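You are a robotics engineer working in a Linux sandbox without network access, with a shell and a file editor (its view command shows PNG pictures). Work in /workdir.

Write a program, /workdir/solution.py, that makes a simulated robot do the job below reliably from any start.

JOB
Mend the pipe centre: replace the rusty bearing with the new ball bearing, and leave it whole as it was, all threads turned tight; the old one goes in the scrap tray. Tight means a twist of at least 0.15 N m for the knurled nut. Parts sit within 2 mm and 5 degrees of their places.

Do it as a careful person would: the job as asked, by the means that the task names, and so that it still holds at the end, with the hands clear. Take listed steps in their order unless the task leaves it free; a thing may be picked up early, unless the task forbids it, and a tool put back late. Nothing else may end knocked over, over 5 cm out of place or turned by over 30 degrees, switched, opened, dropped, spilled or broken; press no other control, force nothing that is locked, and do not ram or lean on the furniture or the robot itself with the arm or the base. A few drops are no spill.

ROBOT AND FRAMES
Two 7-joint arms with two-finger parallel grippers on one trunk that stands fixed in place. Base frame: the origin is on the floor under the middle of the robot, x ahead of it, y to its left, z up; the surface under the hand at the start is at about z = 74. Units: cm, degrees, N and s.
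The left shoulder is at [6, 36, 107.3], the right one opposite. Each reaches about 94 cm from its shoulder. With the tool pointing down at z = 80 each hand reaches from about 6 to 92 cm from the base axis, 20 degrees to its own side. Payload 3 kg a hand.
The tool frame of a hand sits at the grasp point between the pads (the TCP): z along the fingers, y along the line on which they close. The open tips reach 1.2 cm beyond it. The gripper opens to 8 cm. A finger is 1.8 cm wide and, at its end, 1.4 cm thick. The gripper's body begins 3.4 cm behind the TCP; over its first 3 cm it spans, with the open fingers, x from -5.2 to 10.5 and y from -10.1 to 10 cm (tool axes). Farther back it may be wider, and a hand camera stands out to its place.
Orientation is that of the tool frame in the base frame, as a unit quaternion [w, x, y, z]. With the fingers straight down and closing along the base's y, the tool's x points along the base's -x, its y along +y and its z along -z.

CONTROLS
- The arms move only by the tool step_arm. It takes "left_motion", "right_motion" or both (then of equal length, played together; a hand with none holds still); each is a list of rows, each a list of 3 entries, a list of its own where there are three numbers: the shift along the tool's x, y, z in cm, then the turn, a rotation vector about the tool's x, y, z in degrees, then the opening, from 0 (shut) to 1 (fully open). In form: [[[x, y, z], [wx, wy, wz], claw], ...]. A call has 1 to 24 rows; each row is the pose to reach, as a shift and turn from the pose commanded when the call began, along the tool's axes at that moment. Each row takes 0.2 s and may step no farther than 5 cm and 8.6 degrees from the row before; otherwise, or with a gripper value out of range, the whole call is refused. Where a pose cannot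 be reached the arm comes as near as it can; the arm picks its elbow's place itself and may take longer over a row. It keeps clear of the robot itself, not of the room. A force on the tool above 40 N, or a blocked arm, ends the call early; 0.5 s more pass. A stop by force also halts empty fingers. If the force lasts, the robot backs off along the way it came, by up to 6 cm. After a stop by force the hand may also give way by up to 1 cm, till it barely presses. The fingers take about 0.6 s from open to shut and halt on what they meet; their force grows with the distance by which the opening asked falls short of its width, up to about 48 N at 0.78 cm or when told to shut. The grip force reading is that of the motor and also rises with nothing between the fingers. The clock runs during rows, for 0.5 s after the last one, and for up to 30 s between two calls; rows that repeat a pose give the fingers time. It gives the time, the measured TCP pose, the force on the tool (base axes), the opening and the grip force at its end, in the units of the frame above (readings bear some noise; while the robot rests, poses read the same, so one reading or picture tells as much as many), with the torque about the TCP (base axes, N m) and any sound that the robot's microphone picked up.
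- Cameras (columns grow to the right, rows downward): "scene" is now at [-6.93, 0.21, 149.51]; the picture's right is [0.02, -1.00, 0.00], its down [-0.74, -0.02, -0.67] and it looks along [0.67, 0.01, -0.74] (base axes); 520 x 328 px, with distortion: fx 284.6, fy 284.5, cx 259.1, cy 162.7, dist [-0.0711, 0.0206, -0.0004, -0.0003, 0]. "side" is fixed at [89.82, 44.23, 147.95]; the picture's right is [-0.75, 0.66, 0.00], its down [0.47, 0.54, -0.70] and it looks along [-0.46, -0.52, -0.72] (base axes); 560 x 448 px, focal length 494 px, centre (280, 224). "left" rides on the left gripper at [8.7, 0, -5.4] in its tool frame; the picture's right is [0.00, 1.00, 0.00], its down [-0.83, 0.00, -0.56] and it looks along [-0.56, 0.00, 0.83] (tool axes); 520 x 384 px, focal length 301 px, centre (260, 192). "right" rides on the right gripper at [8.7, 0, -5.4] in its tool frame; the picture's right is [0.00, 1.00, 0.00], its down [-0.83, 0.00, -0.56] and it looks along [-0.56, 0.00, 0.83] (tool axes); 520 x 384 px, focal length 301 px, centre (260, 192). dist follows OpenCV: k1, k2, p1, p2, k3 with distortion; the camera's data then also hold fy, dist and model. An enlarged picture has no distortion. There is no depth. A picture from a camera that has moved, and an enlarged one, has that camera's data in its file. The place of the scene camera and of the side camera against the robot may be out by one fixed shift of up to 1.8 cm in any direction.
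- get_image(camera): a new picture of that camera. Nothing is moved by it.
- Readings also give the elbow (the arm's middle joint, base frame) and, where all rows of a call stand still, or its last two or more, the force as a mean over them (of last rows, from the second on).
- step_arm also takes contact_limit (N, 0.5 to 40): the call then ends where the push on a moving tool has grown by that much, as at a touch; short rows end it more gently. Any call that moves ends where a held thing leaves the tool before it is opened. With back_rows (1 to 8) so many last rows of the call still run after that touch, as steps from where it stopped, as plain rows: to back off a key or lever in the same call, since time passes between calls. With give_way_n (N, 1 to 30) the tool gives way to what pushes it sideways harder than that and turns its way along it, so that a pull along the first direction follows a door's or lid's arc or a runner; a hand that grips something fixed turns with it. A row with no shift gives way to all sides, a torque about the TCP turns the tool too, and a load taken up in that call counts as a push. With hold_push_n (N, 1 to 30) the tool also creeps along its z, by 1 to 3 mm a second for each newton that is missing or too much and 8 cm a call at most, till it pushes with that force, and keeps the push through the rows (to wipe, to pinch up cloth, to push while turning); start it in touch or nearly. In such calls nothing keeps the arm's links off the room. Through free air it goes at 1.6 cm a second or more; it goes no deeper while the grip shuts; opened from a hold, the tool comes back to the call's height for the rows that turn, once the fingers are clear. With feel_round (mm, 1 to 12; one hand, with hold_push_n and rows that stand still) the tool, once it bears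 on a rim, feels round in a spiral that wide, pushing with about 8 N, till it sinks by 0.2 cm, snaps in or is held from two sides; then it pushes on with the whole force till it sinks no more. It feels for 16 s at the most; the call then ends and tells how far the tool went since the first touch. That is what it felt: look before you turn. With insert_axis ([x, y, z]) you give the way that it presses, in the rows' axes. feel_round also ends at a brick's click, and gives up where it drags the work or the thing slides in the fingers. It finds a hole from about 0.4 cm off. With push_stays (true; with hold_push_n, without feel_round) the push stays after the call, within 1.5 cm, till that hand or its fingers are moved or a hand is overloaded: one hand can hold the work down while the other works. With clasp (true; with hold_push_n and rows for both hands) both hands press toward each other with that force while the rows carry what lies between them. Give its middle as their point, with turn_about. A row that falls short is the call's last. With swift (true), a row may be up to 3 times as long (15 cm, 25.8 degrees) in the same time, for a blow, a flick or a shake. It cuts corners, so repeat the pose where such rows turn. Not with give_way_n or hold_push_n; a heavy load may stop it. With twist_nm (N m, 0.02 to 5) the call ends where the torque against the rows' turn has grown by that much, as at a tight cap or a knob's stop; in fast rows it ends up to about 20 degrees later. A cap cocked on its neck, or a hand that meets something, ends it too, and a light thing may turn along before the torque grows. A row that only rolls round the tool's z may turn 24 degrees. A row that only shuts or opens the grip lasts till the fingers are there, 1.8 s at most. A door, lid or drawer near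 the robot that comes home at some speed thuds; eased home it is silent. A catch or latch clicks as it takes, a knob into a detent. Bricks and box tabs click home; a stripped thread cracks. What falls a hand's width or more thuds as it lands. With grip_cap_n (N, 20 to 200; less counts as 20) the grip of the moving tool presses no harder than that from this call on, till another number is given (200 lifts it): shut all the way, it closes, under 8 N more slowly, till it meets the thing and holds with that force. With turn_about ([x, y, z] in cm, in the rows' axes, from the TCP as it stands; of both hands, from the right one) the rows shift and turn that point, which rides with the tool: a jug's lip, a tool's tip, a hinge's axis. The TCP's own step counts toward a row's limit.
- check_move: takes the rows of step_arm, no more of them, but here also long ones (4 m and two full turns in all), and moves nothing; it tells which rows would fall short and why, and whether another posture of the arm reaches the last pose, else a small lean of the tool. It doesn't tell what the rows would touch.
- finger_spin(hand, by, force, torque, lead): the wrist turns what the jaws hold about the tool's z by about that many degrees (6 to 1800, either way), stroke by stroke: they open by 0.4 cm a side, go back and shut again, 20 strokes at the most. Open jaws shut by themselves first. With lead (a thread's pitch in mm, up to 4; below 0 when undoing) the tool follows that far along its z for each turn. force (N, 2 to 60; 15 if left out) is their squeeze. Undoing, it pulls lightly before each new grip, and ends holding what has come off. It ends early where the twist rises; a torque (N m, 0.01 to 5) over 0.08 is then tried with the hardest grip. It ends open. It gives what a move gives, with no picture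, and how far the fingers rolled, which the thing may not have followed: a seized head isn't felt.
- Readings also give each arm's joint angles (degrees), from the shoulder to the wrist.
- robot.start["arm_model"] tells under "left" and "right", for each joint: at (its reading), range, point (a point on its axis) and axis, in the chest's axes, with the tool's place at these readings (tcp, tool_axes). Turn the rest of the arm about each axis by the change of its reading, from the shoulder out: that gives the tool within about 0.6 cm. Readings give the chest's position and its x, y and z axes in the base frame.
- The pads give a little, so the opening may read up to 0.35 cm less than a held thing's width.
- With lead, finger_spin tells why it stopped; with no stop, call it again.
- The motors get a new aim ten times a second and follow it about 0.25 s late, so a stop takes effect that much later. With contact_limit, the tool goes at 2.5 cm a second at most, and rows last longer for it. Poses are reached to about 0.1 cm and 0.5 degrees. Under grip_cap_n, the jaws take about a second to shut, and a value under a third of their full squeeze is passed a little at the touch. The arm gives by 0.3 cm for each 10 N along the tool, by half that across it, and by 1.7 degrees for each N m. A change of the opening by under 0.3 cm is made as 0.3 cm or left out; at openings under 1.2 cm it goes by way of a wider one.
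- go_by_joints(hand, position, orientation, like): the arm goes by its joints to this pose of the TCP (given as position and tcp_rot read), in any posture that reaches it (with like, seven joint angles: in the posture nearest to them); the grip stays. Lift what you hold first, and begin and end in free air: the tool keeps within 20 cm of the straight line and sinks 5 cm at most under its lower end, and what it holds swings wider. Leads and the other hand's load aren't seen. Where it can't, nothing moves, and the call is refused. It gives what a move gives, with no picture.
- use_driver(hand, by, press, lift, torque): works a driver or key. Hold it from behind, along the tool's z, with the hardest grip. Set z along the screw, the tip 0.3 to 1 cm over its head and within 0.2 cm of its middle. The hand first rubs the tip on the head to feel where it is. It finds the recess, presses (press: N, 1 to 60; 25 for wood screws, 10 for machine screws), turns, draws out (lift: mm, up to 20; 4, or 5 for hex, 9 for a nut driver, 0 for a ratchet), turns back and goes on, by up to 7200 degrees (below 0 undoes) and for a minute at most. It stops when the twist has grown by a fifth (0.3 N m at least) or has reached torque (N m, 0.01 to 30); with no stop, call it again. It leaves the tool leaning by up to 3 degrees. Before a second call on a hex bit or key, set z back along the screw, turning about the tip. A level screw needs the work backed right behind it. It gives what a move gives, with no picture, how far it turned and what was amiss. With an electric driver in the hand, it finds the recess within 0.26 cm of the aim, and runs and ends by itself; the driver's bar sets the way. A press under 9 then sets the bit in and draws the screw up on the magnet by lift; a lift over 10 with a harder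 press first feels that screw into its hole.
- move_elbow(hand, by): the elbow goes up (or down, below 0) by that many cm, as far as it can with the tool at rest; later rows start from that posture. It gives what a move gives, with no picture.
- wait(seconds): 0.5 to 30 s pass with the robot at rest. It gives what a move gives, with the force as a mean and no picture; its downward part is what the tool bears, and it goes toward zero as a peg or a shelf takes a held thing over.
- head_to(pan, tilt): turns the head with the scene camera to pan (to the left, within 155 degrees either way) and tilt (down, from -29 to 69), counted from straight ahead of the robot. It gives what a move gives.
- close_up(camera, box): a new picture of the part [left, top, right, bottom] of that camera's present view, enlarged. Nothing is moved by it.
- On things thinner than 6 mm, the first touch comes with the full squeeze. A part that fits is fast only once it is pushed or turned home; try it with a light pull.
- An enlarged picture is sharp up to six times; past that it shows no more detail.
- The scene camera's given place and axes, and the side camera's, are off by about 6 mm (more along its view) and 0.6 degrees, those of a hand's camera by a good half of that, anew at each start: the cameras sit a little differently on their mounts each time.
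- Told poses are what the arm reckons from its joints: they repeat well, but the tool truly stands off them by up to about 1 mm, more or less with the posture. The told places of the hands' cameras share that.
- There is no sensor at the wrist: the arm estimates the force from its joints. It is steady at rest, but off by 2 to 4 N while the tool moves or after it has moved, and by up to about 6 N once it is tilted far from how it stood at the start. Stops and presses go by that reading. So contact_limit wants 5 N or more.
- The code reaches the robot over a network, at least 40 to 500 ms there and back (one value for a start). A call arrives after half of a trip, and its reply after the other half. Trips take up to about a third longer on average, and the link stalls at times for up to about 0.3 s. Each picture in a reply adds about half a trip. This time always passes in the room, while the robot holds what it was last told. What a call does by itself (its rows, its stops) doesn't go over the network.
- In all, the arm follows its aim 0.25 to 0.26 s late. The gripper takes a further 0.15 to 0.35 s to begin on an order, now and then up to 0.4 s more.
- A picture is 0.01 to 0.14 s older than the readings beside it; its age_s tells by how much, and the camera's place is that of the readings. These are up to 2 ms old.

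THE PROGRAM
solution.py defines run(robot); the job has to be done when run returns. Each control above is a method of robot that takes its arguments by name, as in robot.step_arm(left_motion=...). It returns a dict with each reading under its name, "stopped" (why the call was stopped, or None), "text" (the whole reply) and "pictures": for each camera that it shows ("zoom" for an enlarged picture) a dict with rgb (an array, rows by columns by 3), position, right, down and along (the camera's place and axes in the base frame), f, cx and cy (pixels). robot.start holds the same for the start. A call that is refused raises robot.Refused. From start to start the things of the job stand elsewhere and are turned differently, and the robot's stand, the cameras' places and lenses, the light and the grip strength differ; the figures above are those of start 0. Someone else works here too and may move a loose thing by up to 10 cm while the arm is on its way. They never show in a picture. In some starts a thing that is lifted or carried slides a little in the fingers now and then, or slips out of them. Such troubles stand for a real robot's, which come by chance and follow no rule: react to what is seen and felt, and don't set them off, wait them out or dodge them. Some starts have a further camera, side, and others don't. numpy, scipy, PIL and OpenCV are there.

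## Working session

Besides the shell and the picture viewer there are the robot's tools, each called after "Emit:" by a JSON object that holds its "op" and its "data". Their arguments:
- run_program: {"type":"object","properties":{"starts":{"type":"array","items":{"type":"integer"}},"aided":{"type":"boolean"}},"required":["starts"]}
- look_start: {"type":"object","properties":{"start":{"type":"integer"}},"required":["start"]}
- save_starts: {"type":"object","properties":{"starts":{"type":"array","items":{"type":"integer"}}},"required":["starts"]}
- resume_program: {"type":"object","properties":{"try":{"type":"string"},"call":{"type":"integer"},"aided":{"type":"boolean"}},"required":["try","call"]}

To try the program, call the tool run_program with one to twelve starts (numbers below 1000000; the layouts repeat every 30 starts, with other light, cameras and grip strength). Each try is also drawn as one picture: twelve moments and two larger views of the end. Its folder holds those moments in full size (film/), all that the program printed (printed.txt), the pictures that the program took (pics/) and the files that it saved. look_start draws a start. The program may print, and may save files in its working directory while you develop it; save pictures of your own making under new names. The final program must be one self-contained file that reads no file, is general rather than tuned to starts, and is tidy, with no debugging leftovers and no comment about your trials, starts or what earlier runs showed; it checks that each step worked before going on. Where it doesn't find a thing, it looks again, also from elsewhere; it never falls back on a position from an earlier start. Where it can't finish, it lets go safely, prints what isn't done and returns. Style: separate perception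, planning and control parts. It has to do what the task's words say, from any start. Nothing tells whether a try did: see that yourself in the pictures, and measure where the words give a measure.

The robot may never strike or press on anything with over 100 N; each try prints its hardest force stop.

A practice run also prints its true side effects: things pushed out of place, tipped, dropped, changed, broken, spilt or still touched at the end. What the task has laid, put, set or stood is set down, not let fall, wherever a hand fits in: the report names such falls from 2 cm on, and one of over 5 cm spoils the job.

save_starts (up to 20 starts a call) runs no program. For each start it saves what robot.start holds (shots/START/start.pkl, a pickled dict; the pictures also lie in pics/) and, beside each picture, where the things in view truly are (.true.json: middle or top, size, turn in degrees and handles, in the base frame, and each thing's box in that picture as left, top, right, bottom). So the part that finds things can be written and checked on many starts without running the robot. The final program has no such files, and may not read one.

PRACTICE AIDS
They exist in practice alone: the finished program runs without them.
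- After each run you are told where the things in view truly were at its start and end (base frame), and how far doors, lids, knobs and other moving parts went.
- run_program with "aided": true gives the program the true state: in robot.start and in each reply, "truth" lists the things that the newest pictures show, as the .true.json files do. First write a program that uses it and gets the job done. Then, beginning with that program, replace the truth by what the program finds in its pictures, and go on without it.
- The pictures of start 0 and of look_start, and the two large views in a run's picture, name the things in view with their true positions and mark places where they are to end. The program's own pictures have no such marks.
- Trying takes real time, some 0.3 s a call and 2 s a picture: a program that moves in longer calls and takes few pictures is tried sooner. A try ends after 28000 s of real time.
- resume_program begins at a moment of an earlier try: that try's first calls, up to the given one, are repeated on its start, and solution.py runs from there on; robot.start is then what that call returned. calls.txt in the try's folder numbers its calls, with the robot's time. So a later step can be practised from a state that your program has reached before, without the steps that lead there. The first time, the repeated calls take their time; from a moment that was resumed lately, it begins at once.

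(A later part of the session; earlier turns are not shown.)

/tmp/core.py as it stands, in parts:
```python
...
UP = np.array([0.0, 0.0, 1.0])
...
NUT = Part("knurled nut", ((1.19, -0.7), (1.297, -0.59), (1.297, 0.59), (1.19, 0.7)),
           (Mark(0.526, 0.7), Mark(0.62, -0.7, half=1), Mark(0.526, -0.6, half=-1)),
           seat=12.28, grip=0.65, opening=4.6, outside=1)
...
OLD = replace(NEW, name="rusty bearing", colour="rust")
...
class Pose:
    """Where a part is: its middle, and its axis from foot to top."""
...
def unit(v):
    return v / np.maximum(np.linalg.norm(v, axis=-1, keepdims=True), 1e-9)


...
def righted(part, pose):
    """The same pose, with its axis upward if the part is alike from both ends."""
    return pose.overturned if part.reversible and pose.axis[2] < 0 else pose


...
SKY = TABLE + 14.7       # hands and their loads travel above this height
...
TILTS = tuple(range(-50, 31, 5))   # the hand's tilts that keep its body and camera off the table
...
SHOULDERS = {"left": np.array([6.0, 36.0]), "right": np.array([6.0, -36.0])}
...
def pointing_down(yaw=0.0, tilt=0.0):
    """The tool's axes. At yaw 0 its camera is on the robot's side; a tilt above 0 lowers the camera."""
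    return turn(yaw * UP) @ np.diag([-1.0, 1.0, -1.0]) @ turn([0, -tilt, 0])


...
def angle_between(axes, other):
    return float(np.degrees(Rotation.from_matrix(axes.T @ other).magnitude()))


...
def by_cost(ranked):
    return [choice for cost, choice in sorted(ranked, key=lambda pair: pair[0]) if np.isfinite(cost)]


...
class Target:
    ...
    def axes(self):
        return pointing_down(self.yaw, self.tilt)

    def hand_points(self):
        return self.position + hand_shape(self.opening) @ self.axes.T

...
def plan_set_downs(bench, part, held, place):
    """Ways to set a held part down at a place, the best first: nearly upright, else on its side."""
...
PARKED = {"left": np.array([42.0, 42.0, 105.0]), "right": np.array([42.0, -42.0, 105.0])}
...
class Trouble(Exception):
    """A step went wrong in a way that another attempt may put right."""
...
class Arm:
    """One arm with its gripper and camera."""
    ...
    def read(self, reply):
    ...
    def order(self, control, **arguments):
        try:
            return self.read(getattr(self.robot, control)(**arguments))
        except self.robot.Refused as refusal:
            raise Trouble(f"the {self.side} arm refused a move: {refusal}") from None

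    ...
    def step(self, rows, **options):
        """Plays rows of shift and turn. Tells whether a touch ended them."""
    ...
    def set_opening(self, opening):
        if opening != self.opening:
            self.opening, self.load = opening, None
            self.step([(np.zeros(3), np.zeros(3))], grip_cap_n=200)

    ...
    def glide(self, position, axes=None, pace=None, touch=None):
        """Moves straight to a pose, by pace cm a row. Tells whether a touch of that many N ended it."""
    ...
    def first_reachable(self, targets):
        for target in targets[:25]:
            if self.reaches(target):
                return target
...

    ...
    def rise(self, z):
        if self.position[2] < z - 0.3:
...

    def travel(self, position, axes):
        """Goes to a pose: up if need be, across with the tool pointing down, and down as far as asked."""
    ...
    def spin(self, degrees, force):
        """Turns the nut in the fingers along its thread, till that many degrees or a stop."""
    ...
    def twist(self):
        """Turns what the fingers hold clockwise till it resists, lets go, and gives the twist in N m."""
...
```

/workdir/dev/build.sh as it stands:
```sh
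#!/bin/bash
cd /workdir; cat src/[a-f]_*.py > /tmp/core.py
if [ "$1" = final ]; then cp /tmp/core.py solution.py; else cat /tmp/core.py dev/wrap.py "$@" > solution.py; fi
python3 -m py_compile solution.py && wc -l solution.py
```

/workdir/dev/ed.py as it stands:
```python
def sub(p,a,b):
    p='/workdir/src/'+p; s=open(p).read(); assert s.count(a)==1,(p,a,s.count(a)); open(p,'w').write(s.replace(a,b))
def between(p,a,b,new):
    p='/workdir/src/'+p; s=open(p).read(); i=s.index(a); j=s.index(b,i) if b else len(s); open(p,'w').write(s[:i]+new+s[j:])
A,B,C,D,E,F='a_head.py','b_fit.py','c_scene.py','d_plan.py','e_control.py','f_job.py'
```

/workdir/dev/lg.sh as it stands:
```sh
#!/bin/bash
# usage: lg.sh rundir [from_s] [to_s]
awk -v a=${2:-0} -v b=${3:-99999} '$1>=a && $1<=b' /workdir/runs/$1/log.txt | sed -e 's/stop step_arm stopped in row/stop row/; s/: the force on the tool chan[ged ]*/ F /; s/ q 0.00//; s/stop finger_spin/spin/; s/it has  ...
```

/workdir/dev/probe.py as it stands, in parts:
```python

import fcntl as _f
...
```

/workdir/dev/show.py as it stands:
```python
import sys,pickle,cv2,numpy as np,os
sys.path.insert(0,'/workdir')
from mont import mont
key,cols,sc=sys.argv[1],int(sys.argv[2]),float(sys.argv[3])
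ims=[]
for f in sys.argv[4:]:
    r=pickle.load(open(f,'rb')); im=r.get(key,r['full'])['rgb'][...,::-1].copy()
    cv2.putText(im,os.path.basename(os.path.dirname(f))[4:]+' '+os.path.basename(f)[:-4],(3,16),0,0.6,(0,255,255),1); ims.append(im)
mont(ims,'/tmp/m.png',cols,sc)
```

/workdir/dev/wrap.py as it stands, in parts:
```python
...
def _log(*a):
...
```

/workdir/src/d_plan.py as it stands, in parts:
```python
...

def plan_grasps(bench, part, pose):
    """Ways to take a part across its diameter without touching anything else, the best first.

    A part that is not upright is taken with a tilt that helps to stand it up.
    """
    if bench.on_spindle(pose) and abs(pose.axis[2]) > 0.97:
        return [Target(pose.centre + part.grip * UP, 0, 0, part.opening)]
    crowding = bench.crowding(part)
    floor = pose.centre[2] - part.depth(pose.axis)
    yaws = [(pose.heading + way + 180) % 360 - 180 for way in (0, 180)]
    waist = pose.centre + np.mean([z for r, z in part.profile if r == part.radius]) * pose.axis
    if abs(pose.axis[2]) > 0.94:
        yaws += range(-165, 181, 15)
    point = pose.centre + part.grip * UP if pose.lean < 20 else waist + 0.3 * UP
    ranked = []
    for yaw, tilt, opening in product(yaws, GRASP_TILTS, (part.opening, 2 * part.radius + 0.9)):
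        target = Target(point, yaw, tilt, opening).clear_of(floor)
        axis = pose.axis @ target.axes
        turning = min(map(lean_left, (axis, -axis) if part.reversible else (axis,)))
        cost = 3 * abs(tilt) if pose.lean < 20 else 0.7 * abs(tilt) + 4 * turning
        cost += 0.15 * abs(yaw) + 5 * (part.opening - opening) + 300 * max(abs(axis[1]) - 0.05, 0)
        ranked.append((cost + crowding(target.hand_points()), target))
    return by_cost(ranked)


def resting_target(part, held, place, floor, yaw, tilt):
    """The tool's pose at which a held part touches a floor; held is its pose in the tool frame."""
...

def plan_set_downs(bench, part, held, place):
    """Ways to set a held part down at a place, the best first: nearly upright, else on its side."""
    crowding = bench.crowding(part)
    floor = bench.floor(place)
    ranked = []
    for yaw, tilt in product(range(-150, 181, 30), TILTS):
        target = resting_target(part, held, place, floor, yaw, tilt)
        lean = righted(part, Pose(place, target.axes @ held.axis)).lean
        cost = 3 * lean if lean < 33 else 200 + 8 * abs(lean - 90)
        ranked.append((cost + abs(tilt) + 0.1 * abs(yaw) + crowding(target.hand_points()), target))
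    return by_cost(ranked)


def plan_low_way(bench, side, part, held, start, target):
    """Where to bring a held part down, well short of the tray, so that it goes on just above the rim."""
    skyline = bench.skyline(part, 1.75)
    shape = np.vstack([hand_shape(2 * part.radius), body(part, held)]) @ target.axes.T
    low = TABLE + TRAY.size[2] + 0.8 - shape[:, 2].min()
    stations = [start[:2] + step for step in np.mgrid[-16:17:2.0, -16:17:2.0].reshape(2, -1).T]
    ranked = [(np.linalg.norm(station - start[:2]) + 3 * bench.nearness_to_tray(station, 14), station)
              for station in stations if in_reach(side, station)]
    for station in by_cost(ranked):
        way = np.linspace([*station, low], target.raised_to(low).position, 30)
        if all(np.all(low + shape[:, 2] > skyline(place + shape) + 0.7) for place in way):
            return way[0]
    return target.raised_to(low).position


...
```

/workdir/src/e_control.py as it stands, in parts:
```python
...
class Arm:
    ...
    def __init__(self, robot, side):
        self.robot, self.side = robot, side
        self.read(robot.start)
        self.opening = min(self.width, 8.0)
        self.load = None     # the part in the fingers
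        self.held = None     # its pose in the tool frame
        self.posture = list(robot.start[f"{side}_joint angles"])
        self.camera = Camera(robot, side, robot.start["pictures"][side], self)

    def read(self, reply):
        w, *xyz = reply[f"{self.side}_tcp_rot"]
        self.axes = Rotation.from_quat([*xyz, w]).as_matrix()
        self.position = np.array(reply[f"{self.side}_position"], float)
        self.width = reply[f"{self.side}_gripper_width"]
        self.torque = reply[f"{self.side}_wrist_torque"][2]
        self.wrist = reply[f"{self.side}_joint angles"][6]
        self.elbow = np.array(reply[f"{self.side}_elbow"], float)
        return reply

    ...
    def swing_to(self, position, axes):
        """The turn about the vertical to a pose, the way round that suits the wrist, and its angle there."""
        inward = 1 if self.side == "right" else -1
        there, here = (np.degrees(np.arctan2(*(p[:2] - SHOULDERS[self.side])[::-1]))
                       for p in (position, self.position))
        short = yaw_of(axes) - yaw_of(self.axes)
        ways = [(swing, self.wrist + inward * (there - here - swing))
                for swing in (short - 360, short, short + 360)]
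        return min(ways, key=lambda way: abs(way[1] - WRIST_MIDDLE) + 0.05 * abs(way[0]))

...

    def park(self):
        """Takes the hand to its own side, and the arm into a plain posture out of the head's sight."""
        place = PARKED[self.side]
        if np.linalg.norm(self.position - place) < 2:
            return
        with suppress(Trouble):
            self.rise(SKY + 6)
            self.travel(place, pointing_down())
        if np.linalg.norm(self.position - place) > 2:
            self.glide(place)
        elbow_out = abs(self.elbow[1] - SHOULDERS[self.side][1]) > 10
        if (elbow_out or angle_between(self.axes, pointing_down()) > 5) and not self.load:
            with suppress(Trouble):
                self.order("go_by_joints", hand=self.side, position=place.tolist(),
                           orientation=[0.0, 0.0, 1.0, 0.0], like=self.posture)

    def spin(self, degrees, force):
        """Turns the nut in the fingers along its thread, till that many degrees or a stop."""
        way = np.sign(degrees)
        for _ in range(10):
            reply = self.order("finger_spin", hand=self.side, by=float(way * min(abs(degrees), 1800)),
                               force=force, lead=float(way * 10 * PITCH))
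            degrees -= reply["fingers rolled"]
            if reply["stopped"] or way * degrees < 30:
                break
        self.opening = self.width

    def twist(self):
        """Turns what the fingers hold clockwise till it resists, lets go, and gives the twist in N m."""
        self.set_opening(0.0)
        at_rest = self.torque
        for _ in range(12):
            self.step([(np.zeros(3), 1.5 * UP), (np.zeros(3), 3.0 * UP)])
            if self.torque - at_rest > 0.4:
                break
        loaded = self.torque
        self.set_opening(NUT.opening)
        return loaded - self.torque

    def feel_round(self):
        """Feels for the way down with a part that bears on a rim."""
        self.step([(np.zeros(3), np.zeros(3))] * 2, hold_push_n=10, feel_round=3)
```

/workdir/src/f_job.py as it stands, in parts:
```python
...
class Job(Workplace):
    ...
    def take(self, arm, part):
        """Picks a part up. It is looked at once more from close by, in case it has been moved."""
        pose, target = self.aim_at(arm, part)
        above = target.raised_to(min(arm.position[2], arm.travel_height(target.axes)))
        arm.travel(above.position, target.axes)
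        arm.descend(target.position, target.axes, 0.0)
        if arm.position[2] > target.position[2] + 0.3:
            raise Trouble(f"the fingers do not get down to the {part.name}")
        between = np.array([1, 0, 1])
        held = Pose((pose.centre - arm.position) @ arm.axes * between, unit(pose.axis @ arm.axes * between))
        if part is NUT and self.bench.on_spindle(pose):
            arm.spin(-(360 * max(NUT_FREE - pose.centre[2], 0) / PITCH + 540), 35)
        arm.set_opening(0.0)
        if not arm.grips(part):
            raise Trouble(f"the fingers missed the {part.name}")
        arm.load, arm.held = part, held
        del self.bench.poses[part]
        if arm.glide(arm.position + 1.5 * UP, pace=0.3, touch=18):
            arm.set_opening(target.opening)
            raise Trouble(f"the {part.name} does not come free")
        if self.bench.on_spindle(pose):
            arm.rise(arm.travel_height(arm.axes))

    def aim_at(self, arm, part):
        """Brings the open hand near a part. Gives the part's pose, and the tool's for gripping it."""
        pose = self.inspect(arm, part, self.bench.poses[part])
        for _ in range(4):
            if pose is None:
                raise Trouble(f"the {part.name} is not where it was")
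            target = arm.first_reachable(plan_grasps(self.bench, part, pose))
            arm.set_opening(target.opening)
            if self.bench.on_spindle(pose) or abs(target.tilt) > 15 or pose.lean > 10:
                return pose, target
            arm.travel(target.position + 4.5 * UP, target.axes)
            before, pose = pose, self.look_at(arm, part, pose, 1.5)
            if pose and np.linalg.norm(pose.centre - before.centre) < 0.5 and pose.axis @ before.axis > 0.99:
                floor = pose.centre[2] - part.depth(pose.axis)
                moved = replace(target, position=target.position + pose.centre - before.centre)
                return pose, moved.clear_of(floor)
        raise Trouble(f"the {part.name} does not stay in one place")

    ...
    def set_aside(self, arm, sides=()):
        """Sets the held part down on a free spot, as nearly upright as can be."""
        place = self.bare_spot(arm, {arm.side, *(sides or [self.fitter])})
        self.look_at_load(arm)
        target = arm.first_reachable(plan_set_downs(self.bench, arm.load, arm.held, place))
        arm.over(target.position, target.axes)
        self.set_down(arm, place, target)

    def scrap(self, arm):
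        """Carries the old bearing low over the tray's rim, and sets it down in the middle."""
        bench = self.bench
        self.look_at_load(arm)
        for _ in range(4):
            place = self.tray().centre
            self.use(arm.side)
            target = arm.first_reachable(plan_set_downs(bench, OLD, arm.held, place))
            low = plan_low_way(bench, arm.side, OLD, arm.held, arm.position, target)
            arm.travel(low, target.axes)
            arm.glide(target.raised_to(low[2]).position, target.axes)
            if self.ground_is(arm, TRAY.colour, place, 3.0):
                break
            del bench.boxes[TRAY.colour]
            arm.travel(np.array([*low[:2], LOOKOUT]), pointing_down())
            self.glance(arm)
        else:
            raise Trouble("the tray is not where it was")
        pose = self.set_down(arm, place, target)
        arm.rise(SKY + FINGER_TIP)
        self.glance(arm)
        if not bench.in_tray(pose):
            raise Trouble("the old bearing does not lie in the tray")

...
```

View /workdir/runs/029_start90/film.png

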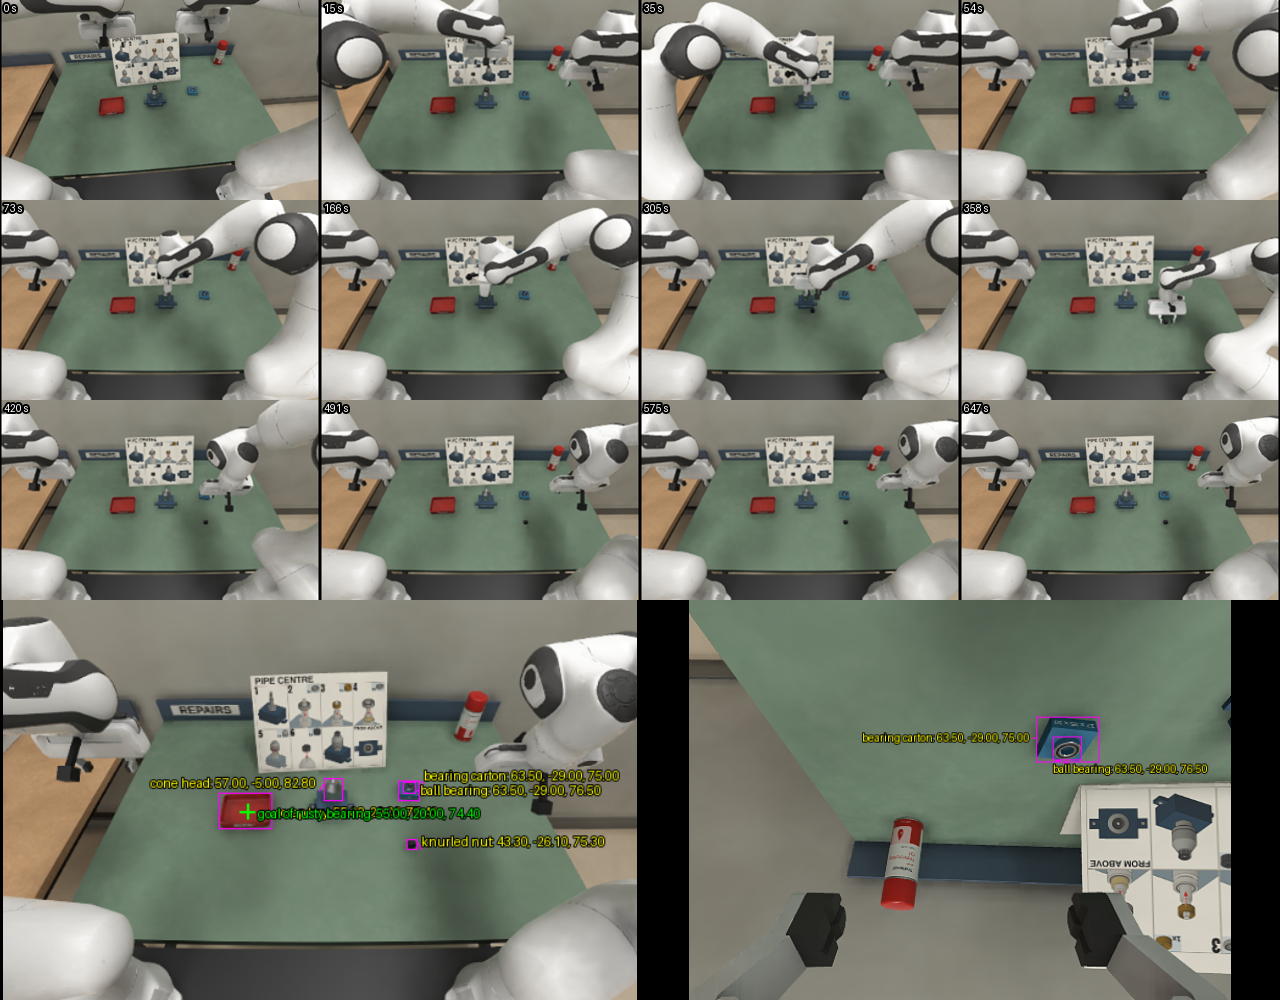

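```bash
cd /workdir; python3 - <<'E'
exec(open('dev/ed.py').read())
sub(D,'''def plan_grasps(bench, part, pose):
    """Ways to take a part across its diameter without touching anything else, the best first.

    A part that is not upright is taken with a tilt that helps to stand it up.
    """''','''def strain(side, target):
    """By how many degrees a hand leans further toward its shoulder than the wrist easily bends."""
    inward = SHOULDERS[side] - target.position[:2]
    lean = np.degrees(np.arcsin(-target.axes[:2, 2] @ unit(inward)))
    return max(0.0, lean - max(np.linalg.norm(inward) - 35, 0))


def plan_grasps(bench, side, part, pose, tried):
    """Ways to take a part across its diameter without touching anything else, the best first.

    A part that is not upright is taken with a tilt that helps to stand it up.
    Ways like those that were tried in vain come late.
    """''')
sub(D,'''        ranked.append((cost + crowding(target.hand_points()), target))
    return by_cost(ranked)


def resting_target''','''        cost += 100 * sum(abs(yaw - old.yaw) + abs(tilt - old.tilt) < 15 for old in tried)
        ranked.append((cost + 6 * strain(side, target) + crowding(target.hand_points()), target))
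    return by_cost(ranked)


def resting_target''')
between(D,'def plan_set_downs','def plan_low_way','''def plan_set_downs(bench, side, part, held, place):
    """Ways to set a held part down at a place, the best first.

    It is stood nearly upright, or else laid on its side so that the next grasp can stand it up.
    """
    crowding = bench.crowding(part)
    floor = bench.floor(place)
    ranked = []
    for yaw, tilt in product(range(-150, 181, 30), TILTS):
        target = resting_target(part, held, place, floor, yaw, tilt)
        pose = righted(part, Pose(place, target.axes @ held.axis))
        next_grasp = replace(target, yaw=pose.heading + 180, tilt=TILTS[-1])
        cost = 3 * pose.lean if pose.lean < 33 else 200 + 8 * abs(pose.lean - 90) + 3 * strain(side, next_grasp)
        cost += abs(tilt) + 0.1 * abs(yaw) + 6 * strain(side, target)
        ranked.append((cost + crowding(target.hand_points()), target))
    return by_cost(ranked)


''')
sub(D,'''        cost = 3 * pose.lean if pose.lean < 33 else 200 + 8 * abs(pose.lean - 90) + 3 * strain(side, next_grasp)
        cost += abs(tilt) + 0.1 * abs(yaw) + 6 * strain(side, target)
''','''        lying = 200 + 8 * abs(pose.lean - 90) + 3 * strain(side, next_grasp)
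        cost = 3 * pose.lean if pose.lean < 33 else lying
        cost += abs(tilt) + 0.1 * abs(yaw) + 6 * strain(side, target)
''')
sub(F,"plan_set_downs(self.bench, arm.load, arm.held, place)","plan_set_downs(self.bench, arm.side, arm.load, arm.held, place)")
sub(F,"plan_set_downs(bench, OLD, arm.held, place)","plan_set_downs(bench, arm.side, OLD, arm.held, place)")
sub(F,'''            target = arm.first_reachable(plan_grasps(self.bench, part, pose))
''','''            target = arm.first_reachable(plan_grasps(self.bench, arm.side, part, pose, arm.tried))
            arm.tried.append(target)
''')
sub(F,'''        arm.load, arm.held = part, held
''','''        arm.load, arm.held, arm.tried = part, held, []
''')
sub(E,'''        self.posture = list(robot.start[f"{side}_joint angles"])
''','''        self.tried = []      # the grasps tried since the last one that held
        self.posture = self.joints
''')
sub(E,'''        self.wrist = reply[f"{self.side}_joint angles"][6]
''','''        self.joints = list(reply[f"{self.side}_joint angles"])
''')
sub(E,"self.wrist + inward","self.joints[6] + inward")
between(E,'    def park(self):','    def spin(','''    def parked(self):
        return np.linalg.norm(self.position - PARKED[self.side]) < 2

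    def awkward(self):
        """Whether the elbow sticks out sideways, the forearm is rolled, or the tool is turned."""
        return (abs(self.elbow[1] - SHOULDERS[self.side][1]) > 10 or abs(self.joints[4]) > 30
                or angle_between(self.axes, pointing_down()) > 5)

    def park(self):
        """Takes the hand to its own side, and the arm into a plain posture out of the head's sight."""
        place = PARKED[self.side]
        if not self.parked():
            with suppress(Trouble):
                self.rise(SKY + 6)
                self.travel(place, pointing_down())
        if not self.parked():
            with suppress(Trouble):
                self.glide(place)
        if self.awkward() and not self.load and self.position[2] > SKY + 5:
            with suppress(Trouble):
                self.order("go_by_joints", hand=self.side, position=place.tolist(),
                           orientation=[0.0, 0.0, 1.0, 0.0], like=self.posture)
        if not self.parked():
            raise Trouble(f"the {self.side} arm does not get out of the way")

''')
between(E,'    def twist(self):','    def feel_round','''    def twist(self):
        """Turns what the fingers hold clockwise till it resists, and lets go. Gives the most twist in N m."""
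        self.set_opening(0.0)
        at_rest = peak = self.torque
        for _ in range(12):
            self.step([(np.zeros(3), 1.5 * UP), (np.zeros(3), 3.0 * UP)])
            peak = max(peak, self.torque)
            if peak - at_rest > 0.4:
                break
        self.set_opening(NUT.opening)
        return peak - max(at_rest, self.torque)

''')
E
cat >> dev/wrap.py <<'E'
_order=Arm.order
def _o(s,control,**k):
    j=[round(v) for v in s.joints]; e=s.elbow
    try: r=_order(s,control,**k)
    except Trouble as x: _log('order !!',x); raise
    if control=='go_by_joints': _log('by joints',j,e,'->',[round(v) for v in s.joints],s.elbow,s.position)
    return r
Arm.order=_o
E
awk 'length>110 {print FILENAME":"FNR": "length}' src/*.py
cat > /tmp/modes.txt <<'E'
nut:1:-6,-4,15,0 cone:1:-10,-12,17,25
nut:1:-12,-8,15,20 new:1:-8,-12,14,30
nut:2:-5.5,0,15,0 cone:2:-7,3,17,-30
nut:1:-14,-20,12,-45 cone:1:-16,-14,10,-45
nut:1:-16,-12,6,30 old:1:-9,8,14,25
cone:1:-5,0,18,0 nut:2:-14,5,15,10
nut:1:-4,-3,15,0 cone:2:-14,-20,17,30
nut:1:-18,-22,15,0 nut:3:-10,0,15,-20
cone:2:-0.9,0.7,17.5,0 nut:2:-9,-9,15,-30
nut:1:-10,10,15,30 cone:1:-12,6,17,-40
nut:1:-15,0,15,-10 new:1:-14,0,15,-40
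cone:1:-18,-18,17,-20 nut:1:-8,-16,15,15
E
dev/build.sh dev/probe.py
```

```text
1748 solution.py
```

Emit:
{"op": "run_program", "data": {"starts": [90,181,182,183,184,185,186,189,190,192,193,194], "aided": true}}

```text
start 90: the program ran to its end; ended at 1091 s after 352 calls; force stops 0; side effects: none; picture: runs/030_start90/film.png
truly, at the start (base frame, cm): ball bearing middle [63.5, -29.0, 76.5], turned -91.0 degrees; cone head middle [57.0, -5.0, 82.8], turned -90.0 degrees; knurled nut middle [57.0, -5.0, 86.3], turned -90.0 degrees; scrap top [55.0, 20.0, 74.4], turned -87.0 degrees; scrap tray middle [55.0, 20.0, 75.4], turned -87.0 degrees; bearing carton middle [63.5, -29.0, 75.0], turned -97.0 degrees
truly, at the end (base frame, cm): ball bearing middle [57.0, -5.0, 83.1], turned -91.0 degrees; cone head middle [57.0, -5.0, 82.8], turned -94.0 degrees; knurled nut middle [57.0, -5.0, 86.3], turned 175.0 degrees; rusty bearing middle [54.9, 19.8, 74.9], turned -75.0 degrees; scrap top [55.0, 20.0, 74.4], turned -87.0 degrees; bearing carton middle [63.5, -29.0, 75.0], turned -97.0 degrees; scrap tray middle [55.0, 20.0, 75.4], turned -87.0 degrees
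MODE nut:1:-16,-12,6,30 old:1:-9,8,14,25
Trying again: (provoked) the knurled nut fell.
Trying again: the knurled nut slipped out of the fingers.
Trying again: (provoked) the rusty bearing fell.
Trying again: the rusty bearing slipped out of the fingers.
Trying again: the rusty bearing slipped out of the fingers.
Trying again: the rusty bearing slipped out of the fingers.
The pipe centre is mended and its nut is tight; the rusty bearing lies in the scrap tray.
calls 352 pics 68 real 583 ['wist 0.34']

start 181: the program ran to its end; ended at 975 s after 381 calls; force stops 0; side effects: none; picture: runs/030_start181/film.png
truly, at the start (base frame, cm): ball bearing middle [55.2, -10.2, 76.5], turned -79.0 degrees; cone head middle [62.0, 0.0, 82.8], turned -90.0 degrees; knurled nut middle [62.0, 0.0, 86.3], turned -90.0 degrees; scrap top [60.0, 25.0, 74.4], turned -87.0 degrees; scrap tray middle [60.0, 25.0, 75.4], turned -87.0 degrees; bearing carton middle [55.2, -10.2, 75.0], turned -85.0 degrees; leaflet middle [79.6, -7.7, 87.3], turned -81.0 degrees
truly, at the end (base frame, cm): ball bearing middle [62.0, 0.0, 83.1], turned -92.0 degrees; cone head middle [62.0, -0.1, 82.8], turned -62.0 degrees; knurled nut middle [62.0, 0.0, 86.3], turned -16.0 degrees; rusty bearing middle [60.3, 24.5, 74.9], turned -89.0 degrees; scrap top [60.0, 25.0, 74.4], turned -87.0 degrees; scrap tray middle [60.0, 25.0, 75.4], turned -87.0 degrees
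MODE cone:2:-0.9,0.7,17.5,0 nut:2:-9,-9,15,-30
Trying again: (provoked) the cone head fell.
Trying again: the knurled nut is not where it was.
Trying again: (provoked) the knurled nut fell.
The pipe centre is mended and its nut is tight; the rusty bearing lies in the scrap tray.
calls 381 pics 74 real 606 ['wist 0.49']

start 182: the program ran to its end; ended at 1002 s after 166 calls; force stops 0; side effects: none; picture: runs/030_start182/film.png
truly, at the start (base frame, cm): ball bearing middle [43.5, -4.4, 76.5], turned -90.0 degrees; cone head middle [57.0, 5.0, 82.8], turned -90.0 degrees; knurled nut middle [57.0, 5.0, 86.3], turned -90.0 degrees; scrap top [55.0, 30.0, 74.4], turned -87.0 degrees; scrap tray middle [55.0, 30.0, 75.4], turned -87.0 degrees; lid middle [92.0, -45.0, 89.3], turned -90.0 degrees; leaflet middle [78.8, 12.8, 87.3], turned -92.0 degrees
truly, at the end (base frame, cm): ball bearing middle [57.0, 5.0, 80.9], turned -90.0 degrees; ball bearing middle [38.4, -7.6, 74.5], turned -11.0 degrees; cone head middle [37.4, -1.8, 76.5], turned 152.0 degrees; knurled nut middle [45.1, 7.0, 74.7], turned -140.0 degrees; rusty bearing middle [57.0, 5.0, 83.1], turned -90.0 degrees; scrap top [55.0, 30.0, 74.4], turned -87.0 degrees; scrap tray middle [55.0, 30.0, 75.4], turned -87.0 degrees; bearing carton middle [35.7, -14.6, 75.0], turned -169.0 degrees
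MODE cone:1:-5,0,18,0 nut:2:-14,5,15,10
Trying again: (provoked) the cone head fell.
Trying again: the right hand finds no free way there.
Trying again: the right hand finds no free way there.
Trying again: the right hand finds no free way there.
Trying again: the right hand finds no free way there.
Trying again: the right hand finds no free way there.
Trying again: the right hand finds no free way there.
Trying again: the right hand finds no free way there.
Trying again: the right hand finds no free way there.
Trying again: the right hand finds no free way there.
Trying again: the right hand finds no free way there.
Trying again: the right hand finds no free way there.
Trying again: the right hand finds no free way there.
Trying again: the right hand finds no free way there.
Trying again: the right hand finds no free way there.
Trying again: the right hand finds no free way there.
Stopped: the right hand finds no free way there. Not done: take the cone head off; scrap the rusty bearing; fit the new bearing; put the cone head back; screw the nut on tight; check the scrap tray; take the hands clear.
calls 166 pics 39 real 1029 []

start 183: the program ran to its end; ended at 1030 s after 342 calls; force stops 0; side effects: none; picture: runs/030_start183/film.png
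truly, at the start (base frame, cm): ball bearing middle [58.8, -15.4, 76.5], turned -69.0 degrees; cone head middle [57.0, 5.0, 82.8], turned -90.0 degrees; knurled nut middle [57.0, 5.0, 86.3], turned -90.0 degrees; scrap top [55.0, 30.0, 74.4], turned -87.0 degrees; scrap tray middle [55.0, 30.0, 75.4], turned -87.0 degrees; bearing carton middle [58.8, -15.4, 75.0], turned -75.0 degrees
truly, at the end (base frame, cm): ball bearing middle [57.0, 5.0, 83.1], turned -73.0 degrees; cone head middle [57.0, 5.0, 82.8], turned -135.0 degrees; knurled nut middle [57.0, 5.0, 86.3], turned -33.0 degrees; rusty bearing middle [54.9, 30.7, 74.9], turned -89.0 degrees; scrap top [55.0, 30.0, 74.4], turned -87.0 degrees; scrap tray middle [55.0, 30.0, 75.4], turned -87.0 degrees; bearing carton middle [58.8, -15.4, 75.0], turned -75.0 degrees
MODE cone:1:-18,-18,17,-20 nut:1:-8,-16,15,15
Trying again: (provoked) the knurled nut fell.
Trying again: (provoked) the cone head fell.
Trying again: the cone head slipped out of the fingers.
The pipe centre is mended and its nut is tight; the rusty bearing lies in the scrap tray.
calls 342 pics 63 real 692 ['wist 0.39']

start 184: the program ran to its end; ended at 714 s after 236 calls; force stops 0; side effects: none; picture: runs/030_start184/film.png
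truly, at the start (base frame, cm): ball bearing middle [57.8, -17.8, 76.5], turned -73.0 degrees; cone head middle [57.0, -5.0, 82.8], turned -90.0 degrees; knurled nut middle [57.0, -5.0, 86.3], turned -90.0 degrees; scrap top [55.0, 20.0, 74.4], turned -87.0 degrees; bearing carton middle [57.8, -17.8, 75.0], turned -79.0 degrees; leaflet middle [78.4, -15.6, 87.3], turned -78.0 degrees; scrap tray middle [55.0, 20.0, 75.4], turned -87.0 degrees
truly, at the end (base frame, cm): ball bearing middle [57.0, -5.0, 80.9], turned -90.0 degrees; ball bearing middle [38.6, -7.7, 75.8], turned -114.0 degrees; cone head middle [41.0, -19.0, 76.7], turned -88.0 degrees; knurled nut middle [37.8, -4.8, 74.7], turned 98.0 degrees; rusty bearing middle [55.2, 20.0, 74.9], turned -74.0 degrees; scrap top [55.0, 20.0, 74.4], turned -87.0 degrees; scrap tray middle [55.0, 20.0, 75.4], turned -87.0 degrees; bearing carton middle [57.8, -17.8, 75.0], turned -79.0 degrees
MODE nut:1:-15,0,15,-10 new:1:-14,0,15,-40
Trying again: (provoked) the knurled nut fell.
Trying again: the cone head slipped out of the fingers.
Trying again: (provoked) the new bearing fell.
Trying again: the right hand finds no free way there.
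Trying again: the right hand finds no free way there.
Trying again: the right hand finds no free way there.
Trying again: the right hand finds no free way there.
Trying again: the right hand finds no free way there.
Trying again: the right hand finds no free way there.
Trying again: the right hand finds no free way there.
Trying again: the right hand finds no free way there.
Trying again: the right hand finds no free way there.
Trying again: the right hand finds no free way there.
Trying again: the right hand finds no free way there.
Trying again: the right hand finds no free way there.
Trying again: the right hand finds no free way there.
Trying again: the right hand finds no free way there.
Trying again: the right hand finds no free way there.
Stopped: the right hand finds no free way there. Not done: fit the new bearing; put the cone head back; screw the nut on tight; check the scrap tray; take the hands clear.
calls 236 pics 50 real 537 []

start 185: the program ran to its end; ended at 692 s after 206 calls; force stops 0; side effects: none; picture: runs/030_start185/film.png
truly, at the start (base frame, cm): ball bearing middle [55.9, -24.7, 76.5], turned -123.0 degrees; cone head middle [57.0, -10.0, 82.8], turned -90.0 degrees; knurled nut middle [57.0, -10.0, 86.3], turned -90.0 degrees; scrap top [55.0, 15.0, 74.4], turned -87.0 degrees; scrap tray middle [55.0, 15.0, 75.4], turned -87.0 degrees; bearing carton middle [55.9, -24.7, 75.0], turned -129.0 degrees; leaflet middle [84.3, -6.3, 87.3], turned -97.0 degrees
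truly, at the end (base frame, cm): ball bearing middle [57.0, -10.0, 83.1], turned -124.0 degrees; cone head middle [57.0, -10.0, 82.8], turned -90.0 degrees; knurled nut middle [57.0, -10.0, 86.3], turned 73.0 degrees; rusty bearing middle [55.1, 14.8, 74.9], turned -90.0 degrees; scrap top [55.0, 14.9, 74.4], turned -87.0 degrees; bearing carton middle [55.9, -24.7, 75.0], turned -129.0 degrees; scrap tray middle [55.0, 14.9, 75.4], turned -87.0 degrees
MODE nut:1:-18,-22,15,0 nut:3:-10,0,15,-20
Trying again: (provoked) the knurled nut fell.
The pipe centre is mended and its nut is tight; the rusty bearing lies in the scrap tray.
calls 206 pics 46 real 388 ['wist 0.45']

start 186: the program ran to its end; ended at 822 s after 276 calls; force stops 0; side effects: none; picture: runs/030_start186/film.png
truly, at the start (base frame, cm): ball bearing middle [58.6, -14.2, 76.5], turned -102.0 degrees; cone head middle [62.0, 5.0, 82.8], turned -90.0 degrees; knurled nut middle [62.0, 5.0, 86.3], turned -90.0 degrees; scrap top [60.0, 30.0, 74.4], turned -87.0 degrees; scrap tray middle [60.0, 30.0, 75.4], turned -87.0 degrees; bearing carton middle [58.6, -14.2, 75.0], turned -108.0 degrees
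truly, at the end (base frame, cm): ball bearing middle [62.0, 5.0, 83.1], turned -102.0 degrees; cone head middle [62.0, 4.9, 82.8], turned -90.0 degrees; knurled nut middle [62.0, 5.0, 86.3], turned 107.0 degrees; rusty bearing middle [60.0, 30.2, 74.9], turned -90.0 degrees; scrap top [60.0, 30.0, 74.4], turned -87.0 degrees; scrap tray middle [60.0, 30.0, 75.4], turned -87.0 degrees; bearing carton middle [58.6, -14.2, 75.0], turned -108.0 degrees
MODE nut:1:-10,10,15,30 cone:1:-12,6,17,-40
Trying again: (provoked) the knurled nut fell.
Trying again: (provoked) the cone head fell.
The pipe centre is mended and its nut is tight; the rusty bearing lies in the scrap tray.
calls 276 pics 54 real 489 ['wist 0.49']

start 189: the program ran to its end; ended at 920 s after 349 calls; force stops 0; side effects: none; picture: runs/030_start189/film.png
truly, at the start (base frame, cm): ball bearing middle [41.5, -21.1, 76.5], turned -69.0 degrees; cone head middle [57.0, -5.0, 82.8], turned -90.0 degrees; knurled nut middle [57.0, -5.0, 86.3], turned -90.0 degrees; scrap top [55.0, 20.0, 74.4], turned -87.0 degrees; scrap tray middle [55.0, 20.0, 75.4], turned -87.0 degrees; bearing carton middle [41.5, -21.1, 75.0], turned -75.0 degrees; lid middle [92.0, -55.0, 89.3], turned -90.0 degrees
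truly, at the end (base frame, cm): ball bearing middle [57.0, -5.0, 83.1], turned -68.0 degrees; cone head middle [57.0, -5.0, 82.8], turned -96.0 degrees; knurled nut middle [57.0, -5.0, 86.3], turned 133.0 degrees; rusty bearing middle [55.2, 20.3, 74.9], turned -96.0 degrees; scrap top [55.0, 20.0, 74.4], turned -87.0 degrees; bearing carton middle [41.5, -21.1, 75.0], turned -75.0 degrees; scrap tray middle [55.0, 20.0, 75.4], turned -87.0 degrees
MODE nut:1:-4,-3,15,0 cone:2:-14,-20,17,30
Trying again: (provoked) the knurled nut fell.
Trying again: the cone head slipped out of the fingers.
Trying again: the knurled nut slipped out of the fingers.
Trying again: the knurled nut is not where it was.
The pipe centre is mended and its nut is tight; the rusty bearing lies in the scrap tray.
calls 349 pics 70 real 542 ['wist 0.43']

start 190: the program ran to its end; ended at 543 s after 156 calls; force stops 0; side effects: pc nut is still touched; picture: runs/030_start190/film.png
truly, at the start (base frame, cm): ball bearing middle [45.2, -22.4, 76.5], turned -122.0 degrees; cone head middle [57.0, 0.0, 82.8], turned -90.0 degrees; knurled nut middle [57.0, 0.0, 86.3], turned -90.0 degrees; scrap top [55.0, 25.0, 74.4], turned -87.0 degrees; scrap tray middle [55.0, 25.0, 75.4], turned -87.0 degrees; leaflet middle [76.9, -9.7, 87.3], turned -78.0 degrees; bearing carton middle [45.2, -22.4, 75.0], turned -128.0 degrees
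truly, at the end (base frame, cm): ball bearing middle [45.2, -22.4, 76.5], turned -122.0 degrees; cone head middle [57.0, 0.0, 82.8], turned -90.0 degrees; knurled nut middle [17.0, -19.6, 74.8], turned -177.0 degrees; scrap top [55.0, 25.0, 74.4], turned -87.0 degrees; bearing carton middle [45.2, -22.4, 75.0], turned -128.0 degrees; scrap tray middle [55.0, 25.0, 75.4], turned -87.0 degrees
MODE nut:1:-14,-20,12,-45 cone:1:-16,-14,10,-45
Trying again: (provoked) the knurled nut fell.
Stopped: the knurled nut is nowhere to be seen. Not done: take the nut off; take the cone head off; scrap the rusty bearing; fit the new bearing; put the cone head back; screw the nut on tight; check the scrap tray; take the hands clear.
calls 156 pics 37 real 473 []

start 192: the program ran to its end; ended at 841 s after 301 calls; force stops 0; side effects: none; picture: runs/030_start192/film.png
truly, at the start (base frame, cm): ball bearing middle [71.1, -20.8, 76.5], turned -114.0 degrees; cone head middle [62.0, -10.0, 82.8], turned -90.0 degrees; knurled nut middle [62.0, -10.0, 86.3], turned -90.0 degrees; scrap top [60.0, 15.0, 74.4], turned -87.0 degrees; bearing carton middle [71.1, -20.8, 75.0], turned -120.0 degrees; scrap tray middle [60.0, 15.0, 75.4], turned -87.0 degrees
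truly, at the end (base frame, cm): ball bearing middle [62.0, -10.0, 83.1], turned -113.0 degrees; cone head middle [62.0, -10.0, 82.8], turned 136.0 degrees; knurled nut middle [62.0, -10.0, 86.3], turned 44.0 degrees; rusty bearing middle [60.3, 15.1, 74.9], turned -90.0 degrees; scrap top [60.0, 15.0, 74.4], turned -87.0 degrees; scrap tray middle [60.0, 15.0, 75.4], turned -87.0 degrees
MODE nut:1:-6,-4,15,0 cone:1:-10,-12,17,25
Trying again: (provoked) the knurled nut fell.
Trying again: (provoked) the cone head fell.
The pipe centre is mended and its nut is tight; the rusty bearing lies in the scrap tray.
calls 301 pics 60 real 505 ['wist 0.44']

start 193: the program ran to its end; ended at 781 s after 340 calls; force stops 0; side effects: none; picture: runs/030_start193/film.png
truly, at the start (base frame, cm): ball bearing middle [74.4, -29.0, 76.5], turned -98.0 degrees; cone head middle [72.0, -5.0, 82.8], turned -90.0 degrees; knurled nut middle [72.0, -5.0, 86.3], turned -90.0 degrees; scrap top [70.0, 20.0, 74.4], turned -87.0 degrees; bearing carton middle [74.4, -29.0, 75.0], turned -104.0 degrees; scrap tray middle [70.0, 20.0, 75.4], turned -87.0 degrees
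truly, at the end (base frame, cm): ball bearing middle [72.0, -5.0, 83.1], turned -97.0 degrees; cone head middle [72.0, -5.0, 82.8], turned -109.0 degrees; knurled nut middle [65.9, -5.9, 75.3], turned 145.0 degrees; rusty bearing middle [70.4, 20.3, 74.9], turned -91.0 degrees; scrap top [70.0, 20.0, 74.4], turned -87.0 degrees
MODE nut:2:-5.5,0,15,0 cone:2:-7,3,17,-30
Trying again: (provoked) the cone head fell.
Trying again: (provoked) the knurled nut fell.
Trying again: the right hand finds no free way there.
Trying again: the right hand finds no free way there.
Trying again: the right hand finds no free way there.
Trying again: the right hand finds no free way there.
Trying again: the right hand finds no free way there.
Trying again: the right hand finds no free way there.
Trying again: the right hand finds no free way there.
Trying again: the right hand finds no free way there.
Trying again: the right hand finds no free way there.
Trying again: the right hand finds no free way there.
Trying again: the right hand finds no free way there.
Trying again: the right hand finds no free way there.
Trying again: the right hand finds no free way there.
Trying again: the right hand finds no free way there.
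Trying again: the right hand finds no free way there.
Stopped: the right hand finds no free way there. Not done: screw the nut on tight; check the scrap tray; take the hands clear.
calls 340 pics 70 real 498 []

start 194: the program ran to its end; ended at 466 s after 141 calls; force stops 0; side effects: none; picture: runs/030_start194/film.png
truly, at the start (base frame, cm): ball bearing middle [44.2, -20.4, 76.5], turned -88.0 degrees; cone head middle [57.0, -10.0, 82.8], turned -90.0 degrees; knurled nut middle [57.0, -10.0, 86.3], turned -90.0 degrees; scrap top [55.0, 15.0, 74.4], turned -87.0 degrees; bearing carton middle [44.2, -20.4, 75.0], turned -94.0 degrees; scrap tray middle [55.0, 15.0, 75.4], turned -87.0 degrees
truly, at the end (base frame, cm): ball bearing middle [44.1, -20.5, 76.5], turned -87.0 degrees; cone head middle [57.0, -10.0, 82.8], turned -90.0 degrees; knurled nut middle [48.8, 7.5, 75.3], turned -107.0 degrees; scrap top [55.0, 15.0, 74.4], turned -87.0 degrees; bearing carton middle [44.2, -20.4, 75.0], turned -94.0 degrees; scrap tray middle [55.0, 15.0, 75.4], turned -87.0 degrees
MODE nut:1:-12,-8,15,20 new:1:-8,-12,14,30
Trying again: (provoked) the knurled nut fell.
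Trying again: the right hand finds no free way there.
Trying again: the right hand finds no free way there.
Trying again: the right hand finds no free way there.
Trying again: the right hand finds no free way there.
Trying again: the right hand finds no free way there.
Trying again: the right hand finds no free way there.
Trying again: the right hand finds no free way there.
Trying again: the right hand finds no free way there.
Trying again: the right hand finds no free way there.
Trying again: the right hand finds no free way there.
Trying again: the right hand finds no free way there.
Trying again: the right hand finds no free way there.
Trying again: the right hand finds no free way there.
Trying again: the right hand finds no free way there.
Trying again: the right hand finds no free way there.
Stopped: the right hand finds no free way there. Not done: take the nut off; take the cone head off; scrap the rusty bearing; fit the new bearing; put the cone head back; screw the nut on tight; check the scrap tray; take the hands clear.
calls 141 pics 34 real 221 []
```

```bash
cd /workdir; for s in 182 184 193 194; do echo == $s; W=170 dev/lg.sh 030_start$s | grep -E "survey" ; W=150 dev/lg.sh 030_start$s | grep -B2 -m1 "first_reachable !!"; done; rm -f /tmp/m.png; python3 dev/show.py full 2 0.9 $(for s in 182 184 193 194; do ls /workdir/runs/030_start$s/p*.pkl | tail -1; done); grep -h "by joints" runs/030*/log.txt | cut -c17-160 | head -12
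```

```text
== 182
 62.7 # 35 p15 survey {'navy': (array([56.95, 4.94]), 1), 'red': (array([54.75, 30.14]), 3), 'azure': (array([43.18, -4.71]), -96)} leaflet 12.2
 390.3 # 89 p24 search done cone
 417.2 # 92 p25 look r cone [37.41 -1.83 76.49] lean 90.0 q 0.66 true [37.4, -1.8, 76.5] 90 
 417.2 # 92 p25 first_reachable !! the right hand finds no free way there
== 184
 68.2 # 35 p15 survey {'navy': (array([57.04, -5.01]), 0), 'red': (array([55.18, 20.15]), 4), 'azure': (array([ 57.64, -17.85]), -79)} leaflet 9.3
 470.3 #161 p35 search done new
 476.6 #164 p36 look r new [38.66 -7.68 75.74] lean 90.0 q 0.61 true [38.6, -7.7, 75.8] 90 
 476.6 #164 p36 first_reachable !! the right hand finds no free way there
== 193
 58.8 # 35 p15 survey {'navy': (array([71.96, -4.96]), 1), 'red': (array([70.33, 20.2 ]), 2), 'azure': (array([ 73.81, -29.11]), -15)} leaflet 13.4
 618.5 #264 p55 search done nut
 623.9 #267 p56 look r nut [65.86 -5.92 75.3 ] lean 90.0 q 0.97 true [65.9, -5.9, 75.3] 90 
 623.9 #267 p56 first_reachable !! the right hand finds no free way there
== 194
 62.1 # 35 p15 survey {'navy': (array([57.04, -9.92]), 0), 'red': (array([55.36, 15.2 ]), 3), 'azure': (array([ 43.97, -20.2 ]), -95)} leaflet 20.7
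 285.3 # 65 p19 search done nut
 290.1 # 68 p20 look r nut [48.76 7.61 75.3 ] lean 90.0 q 0.80 true [48.8, 7.5, 75.3] 90 
 290.1 # 68 p20 first_reachable !! the right hand finds no free way there
by joints [37, -43, -43, 151, -31, 66, 16] [ -4.29 -50.9  134.5 ] -> [-6, -31, -4, 153, -2, 59, -7] [ -3.47 -35.6  138.6 ] [ 42.03 -41.98 105.02
by joints [35, -42, -42, 151, -29, 65, 15] [ -4.21 -49.81 135.09] -> [-6, -32, -4, 153, -2, 59, -8] [ -3.62 -35.5  138.5 ] [ 42.   -42.   105.01
by joints [27, -38, -34, 152, -23, 62, 9] [ -4.4  -46.52 136.39] -> [-36, -35, 26, 152, 16, 61, -23] [ -1.4  -26.01 137.49] [ 42.01 -42.05 105.0
by joints [-42, -36, 30, 152, 20, 62, -26] [ -0.91 -24.31 137.  ] -> [-6, -32, -4, 153, -2, 59, -8] [ -3.52 -35.5  138.5 ] [ 41.97 -41.99 104.99
by joints [-39, -36, 28, 152, 18, 62, -24] [ -1.31 -25.19 137.21] -> [-35, -34, 24, 152, 16, 61, -22] [ -1.59 -26.5  137.59] [ 41.93 -42.05 105.
by joints [-38, -35, 27, 152, 18, 62, -24] [ -1.38 -25.5  137.31] -> [-35, -34, 25, 152, 16, 61, -22] [ -1.48 -26.49 137.6 ] [ 41.99 -41.95 104.
by joints [-62, -46, 48, 150, 35, 69, -39] [  2.38 -16.29 133.1 ] -> [-35, -34, 25, 152, 16, 61, -22] [ -1.51 -26.49 137.6 ] [ 42.05 -42.03 104.
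by joints [-52, -40, 39, 152, 27, 64, -33] [  0.39 -20.5  135.53] -> [-23, -32, 13, 152, 8, 59, -16] [ -2.48 -30.52 138.29] [ 42.02 -42.   105.0
by joints [-46, -38, 34, 152, 24, 63, -29] [ -0.19 -22.58 136.39] -> [-22, -32, 12, 153, 8, 59, -16] [ -2.6  -30.59 138.3 ] [ 42.   -42.05 104.9
by joints [-133, 50, 129, 150, -39, 72, 23] [ -3.6 -55.8 131.4] -> [-6, -31, -3, 153, -2, 59, -8] [ -3.49 -35.49 138.58] [ 42.02 -41.99 105.04]
by joints [-41, -36, 30, 152, 20, 61, -26] [ -0.8  -24.62 137.11] -> [-24, -32, 14, 153, 8, 59, -16] [ -2.49 -30.2  138.33] [ 42.02 -42.01 105.0
by joints [-38, -35, 27, 152, 18, 61, -24] [ -1.09 -25.71 137.5 ] -> [-24, -32, 14, 152, 9, 59, -17] [ -2.5  -30.2  138.29] [ 42.02 -42.01 105.0
```

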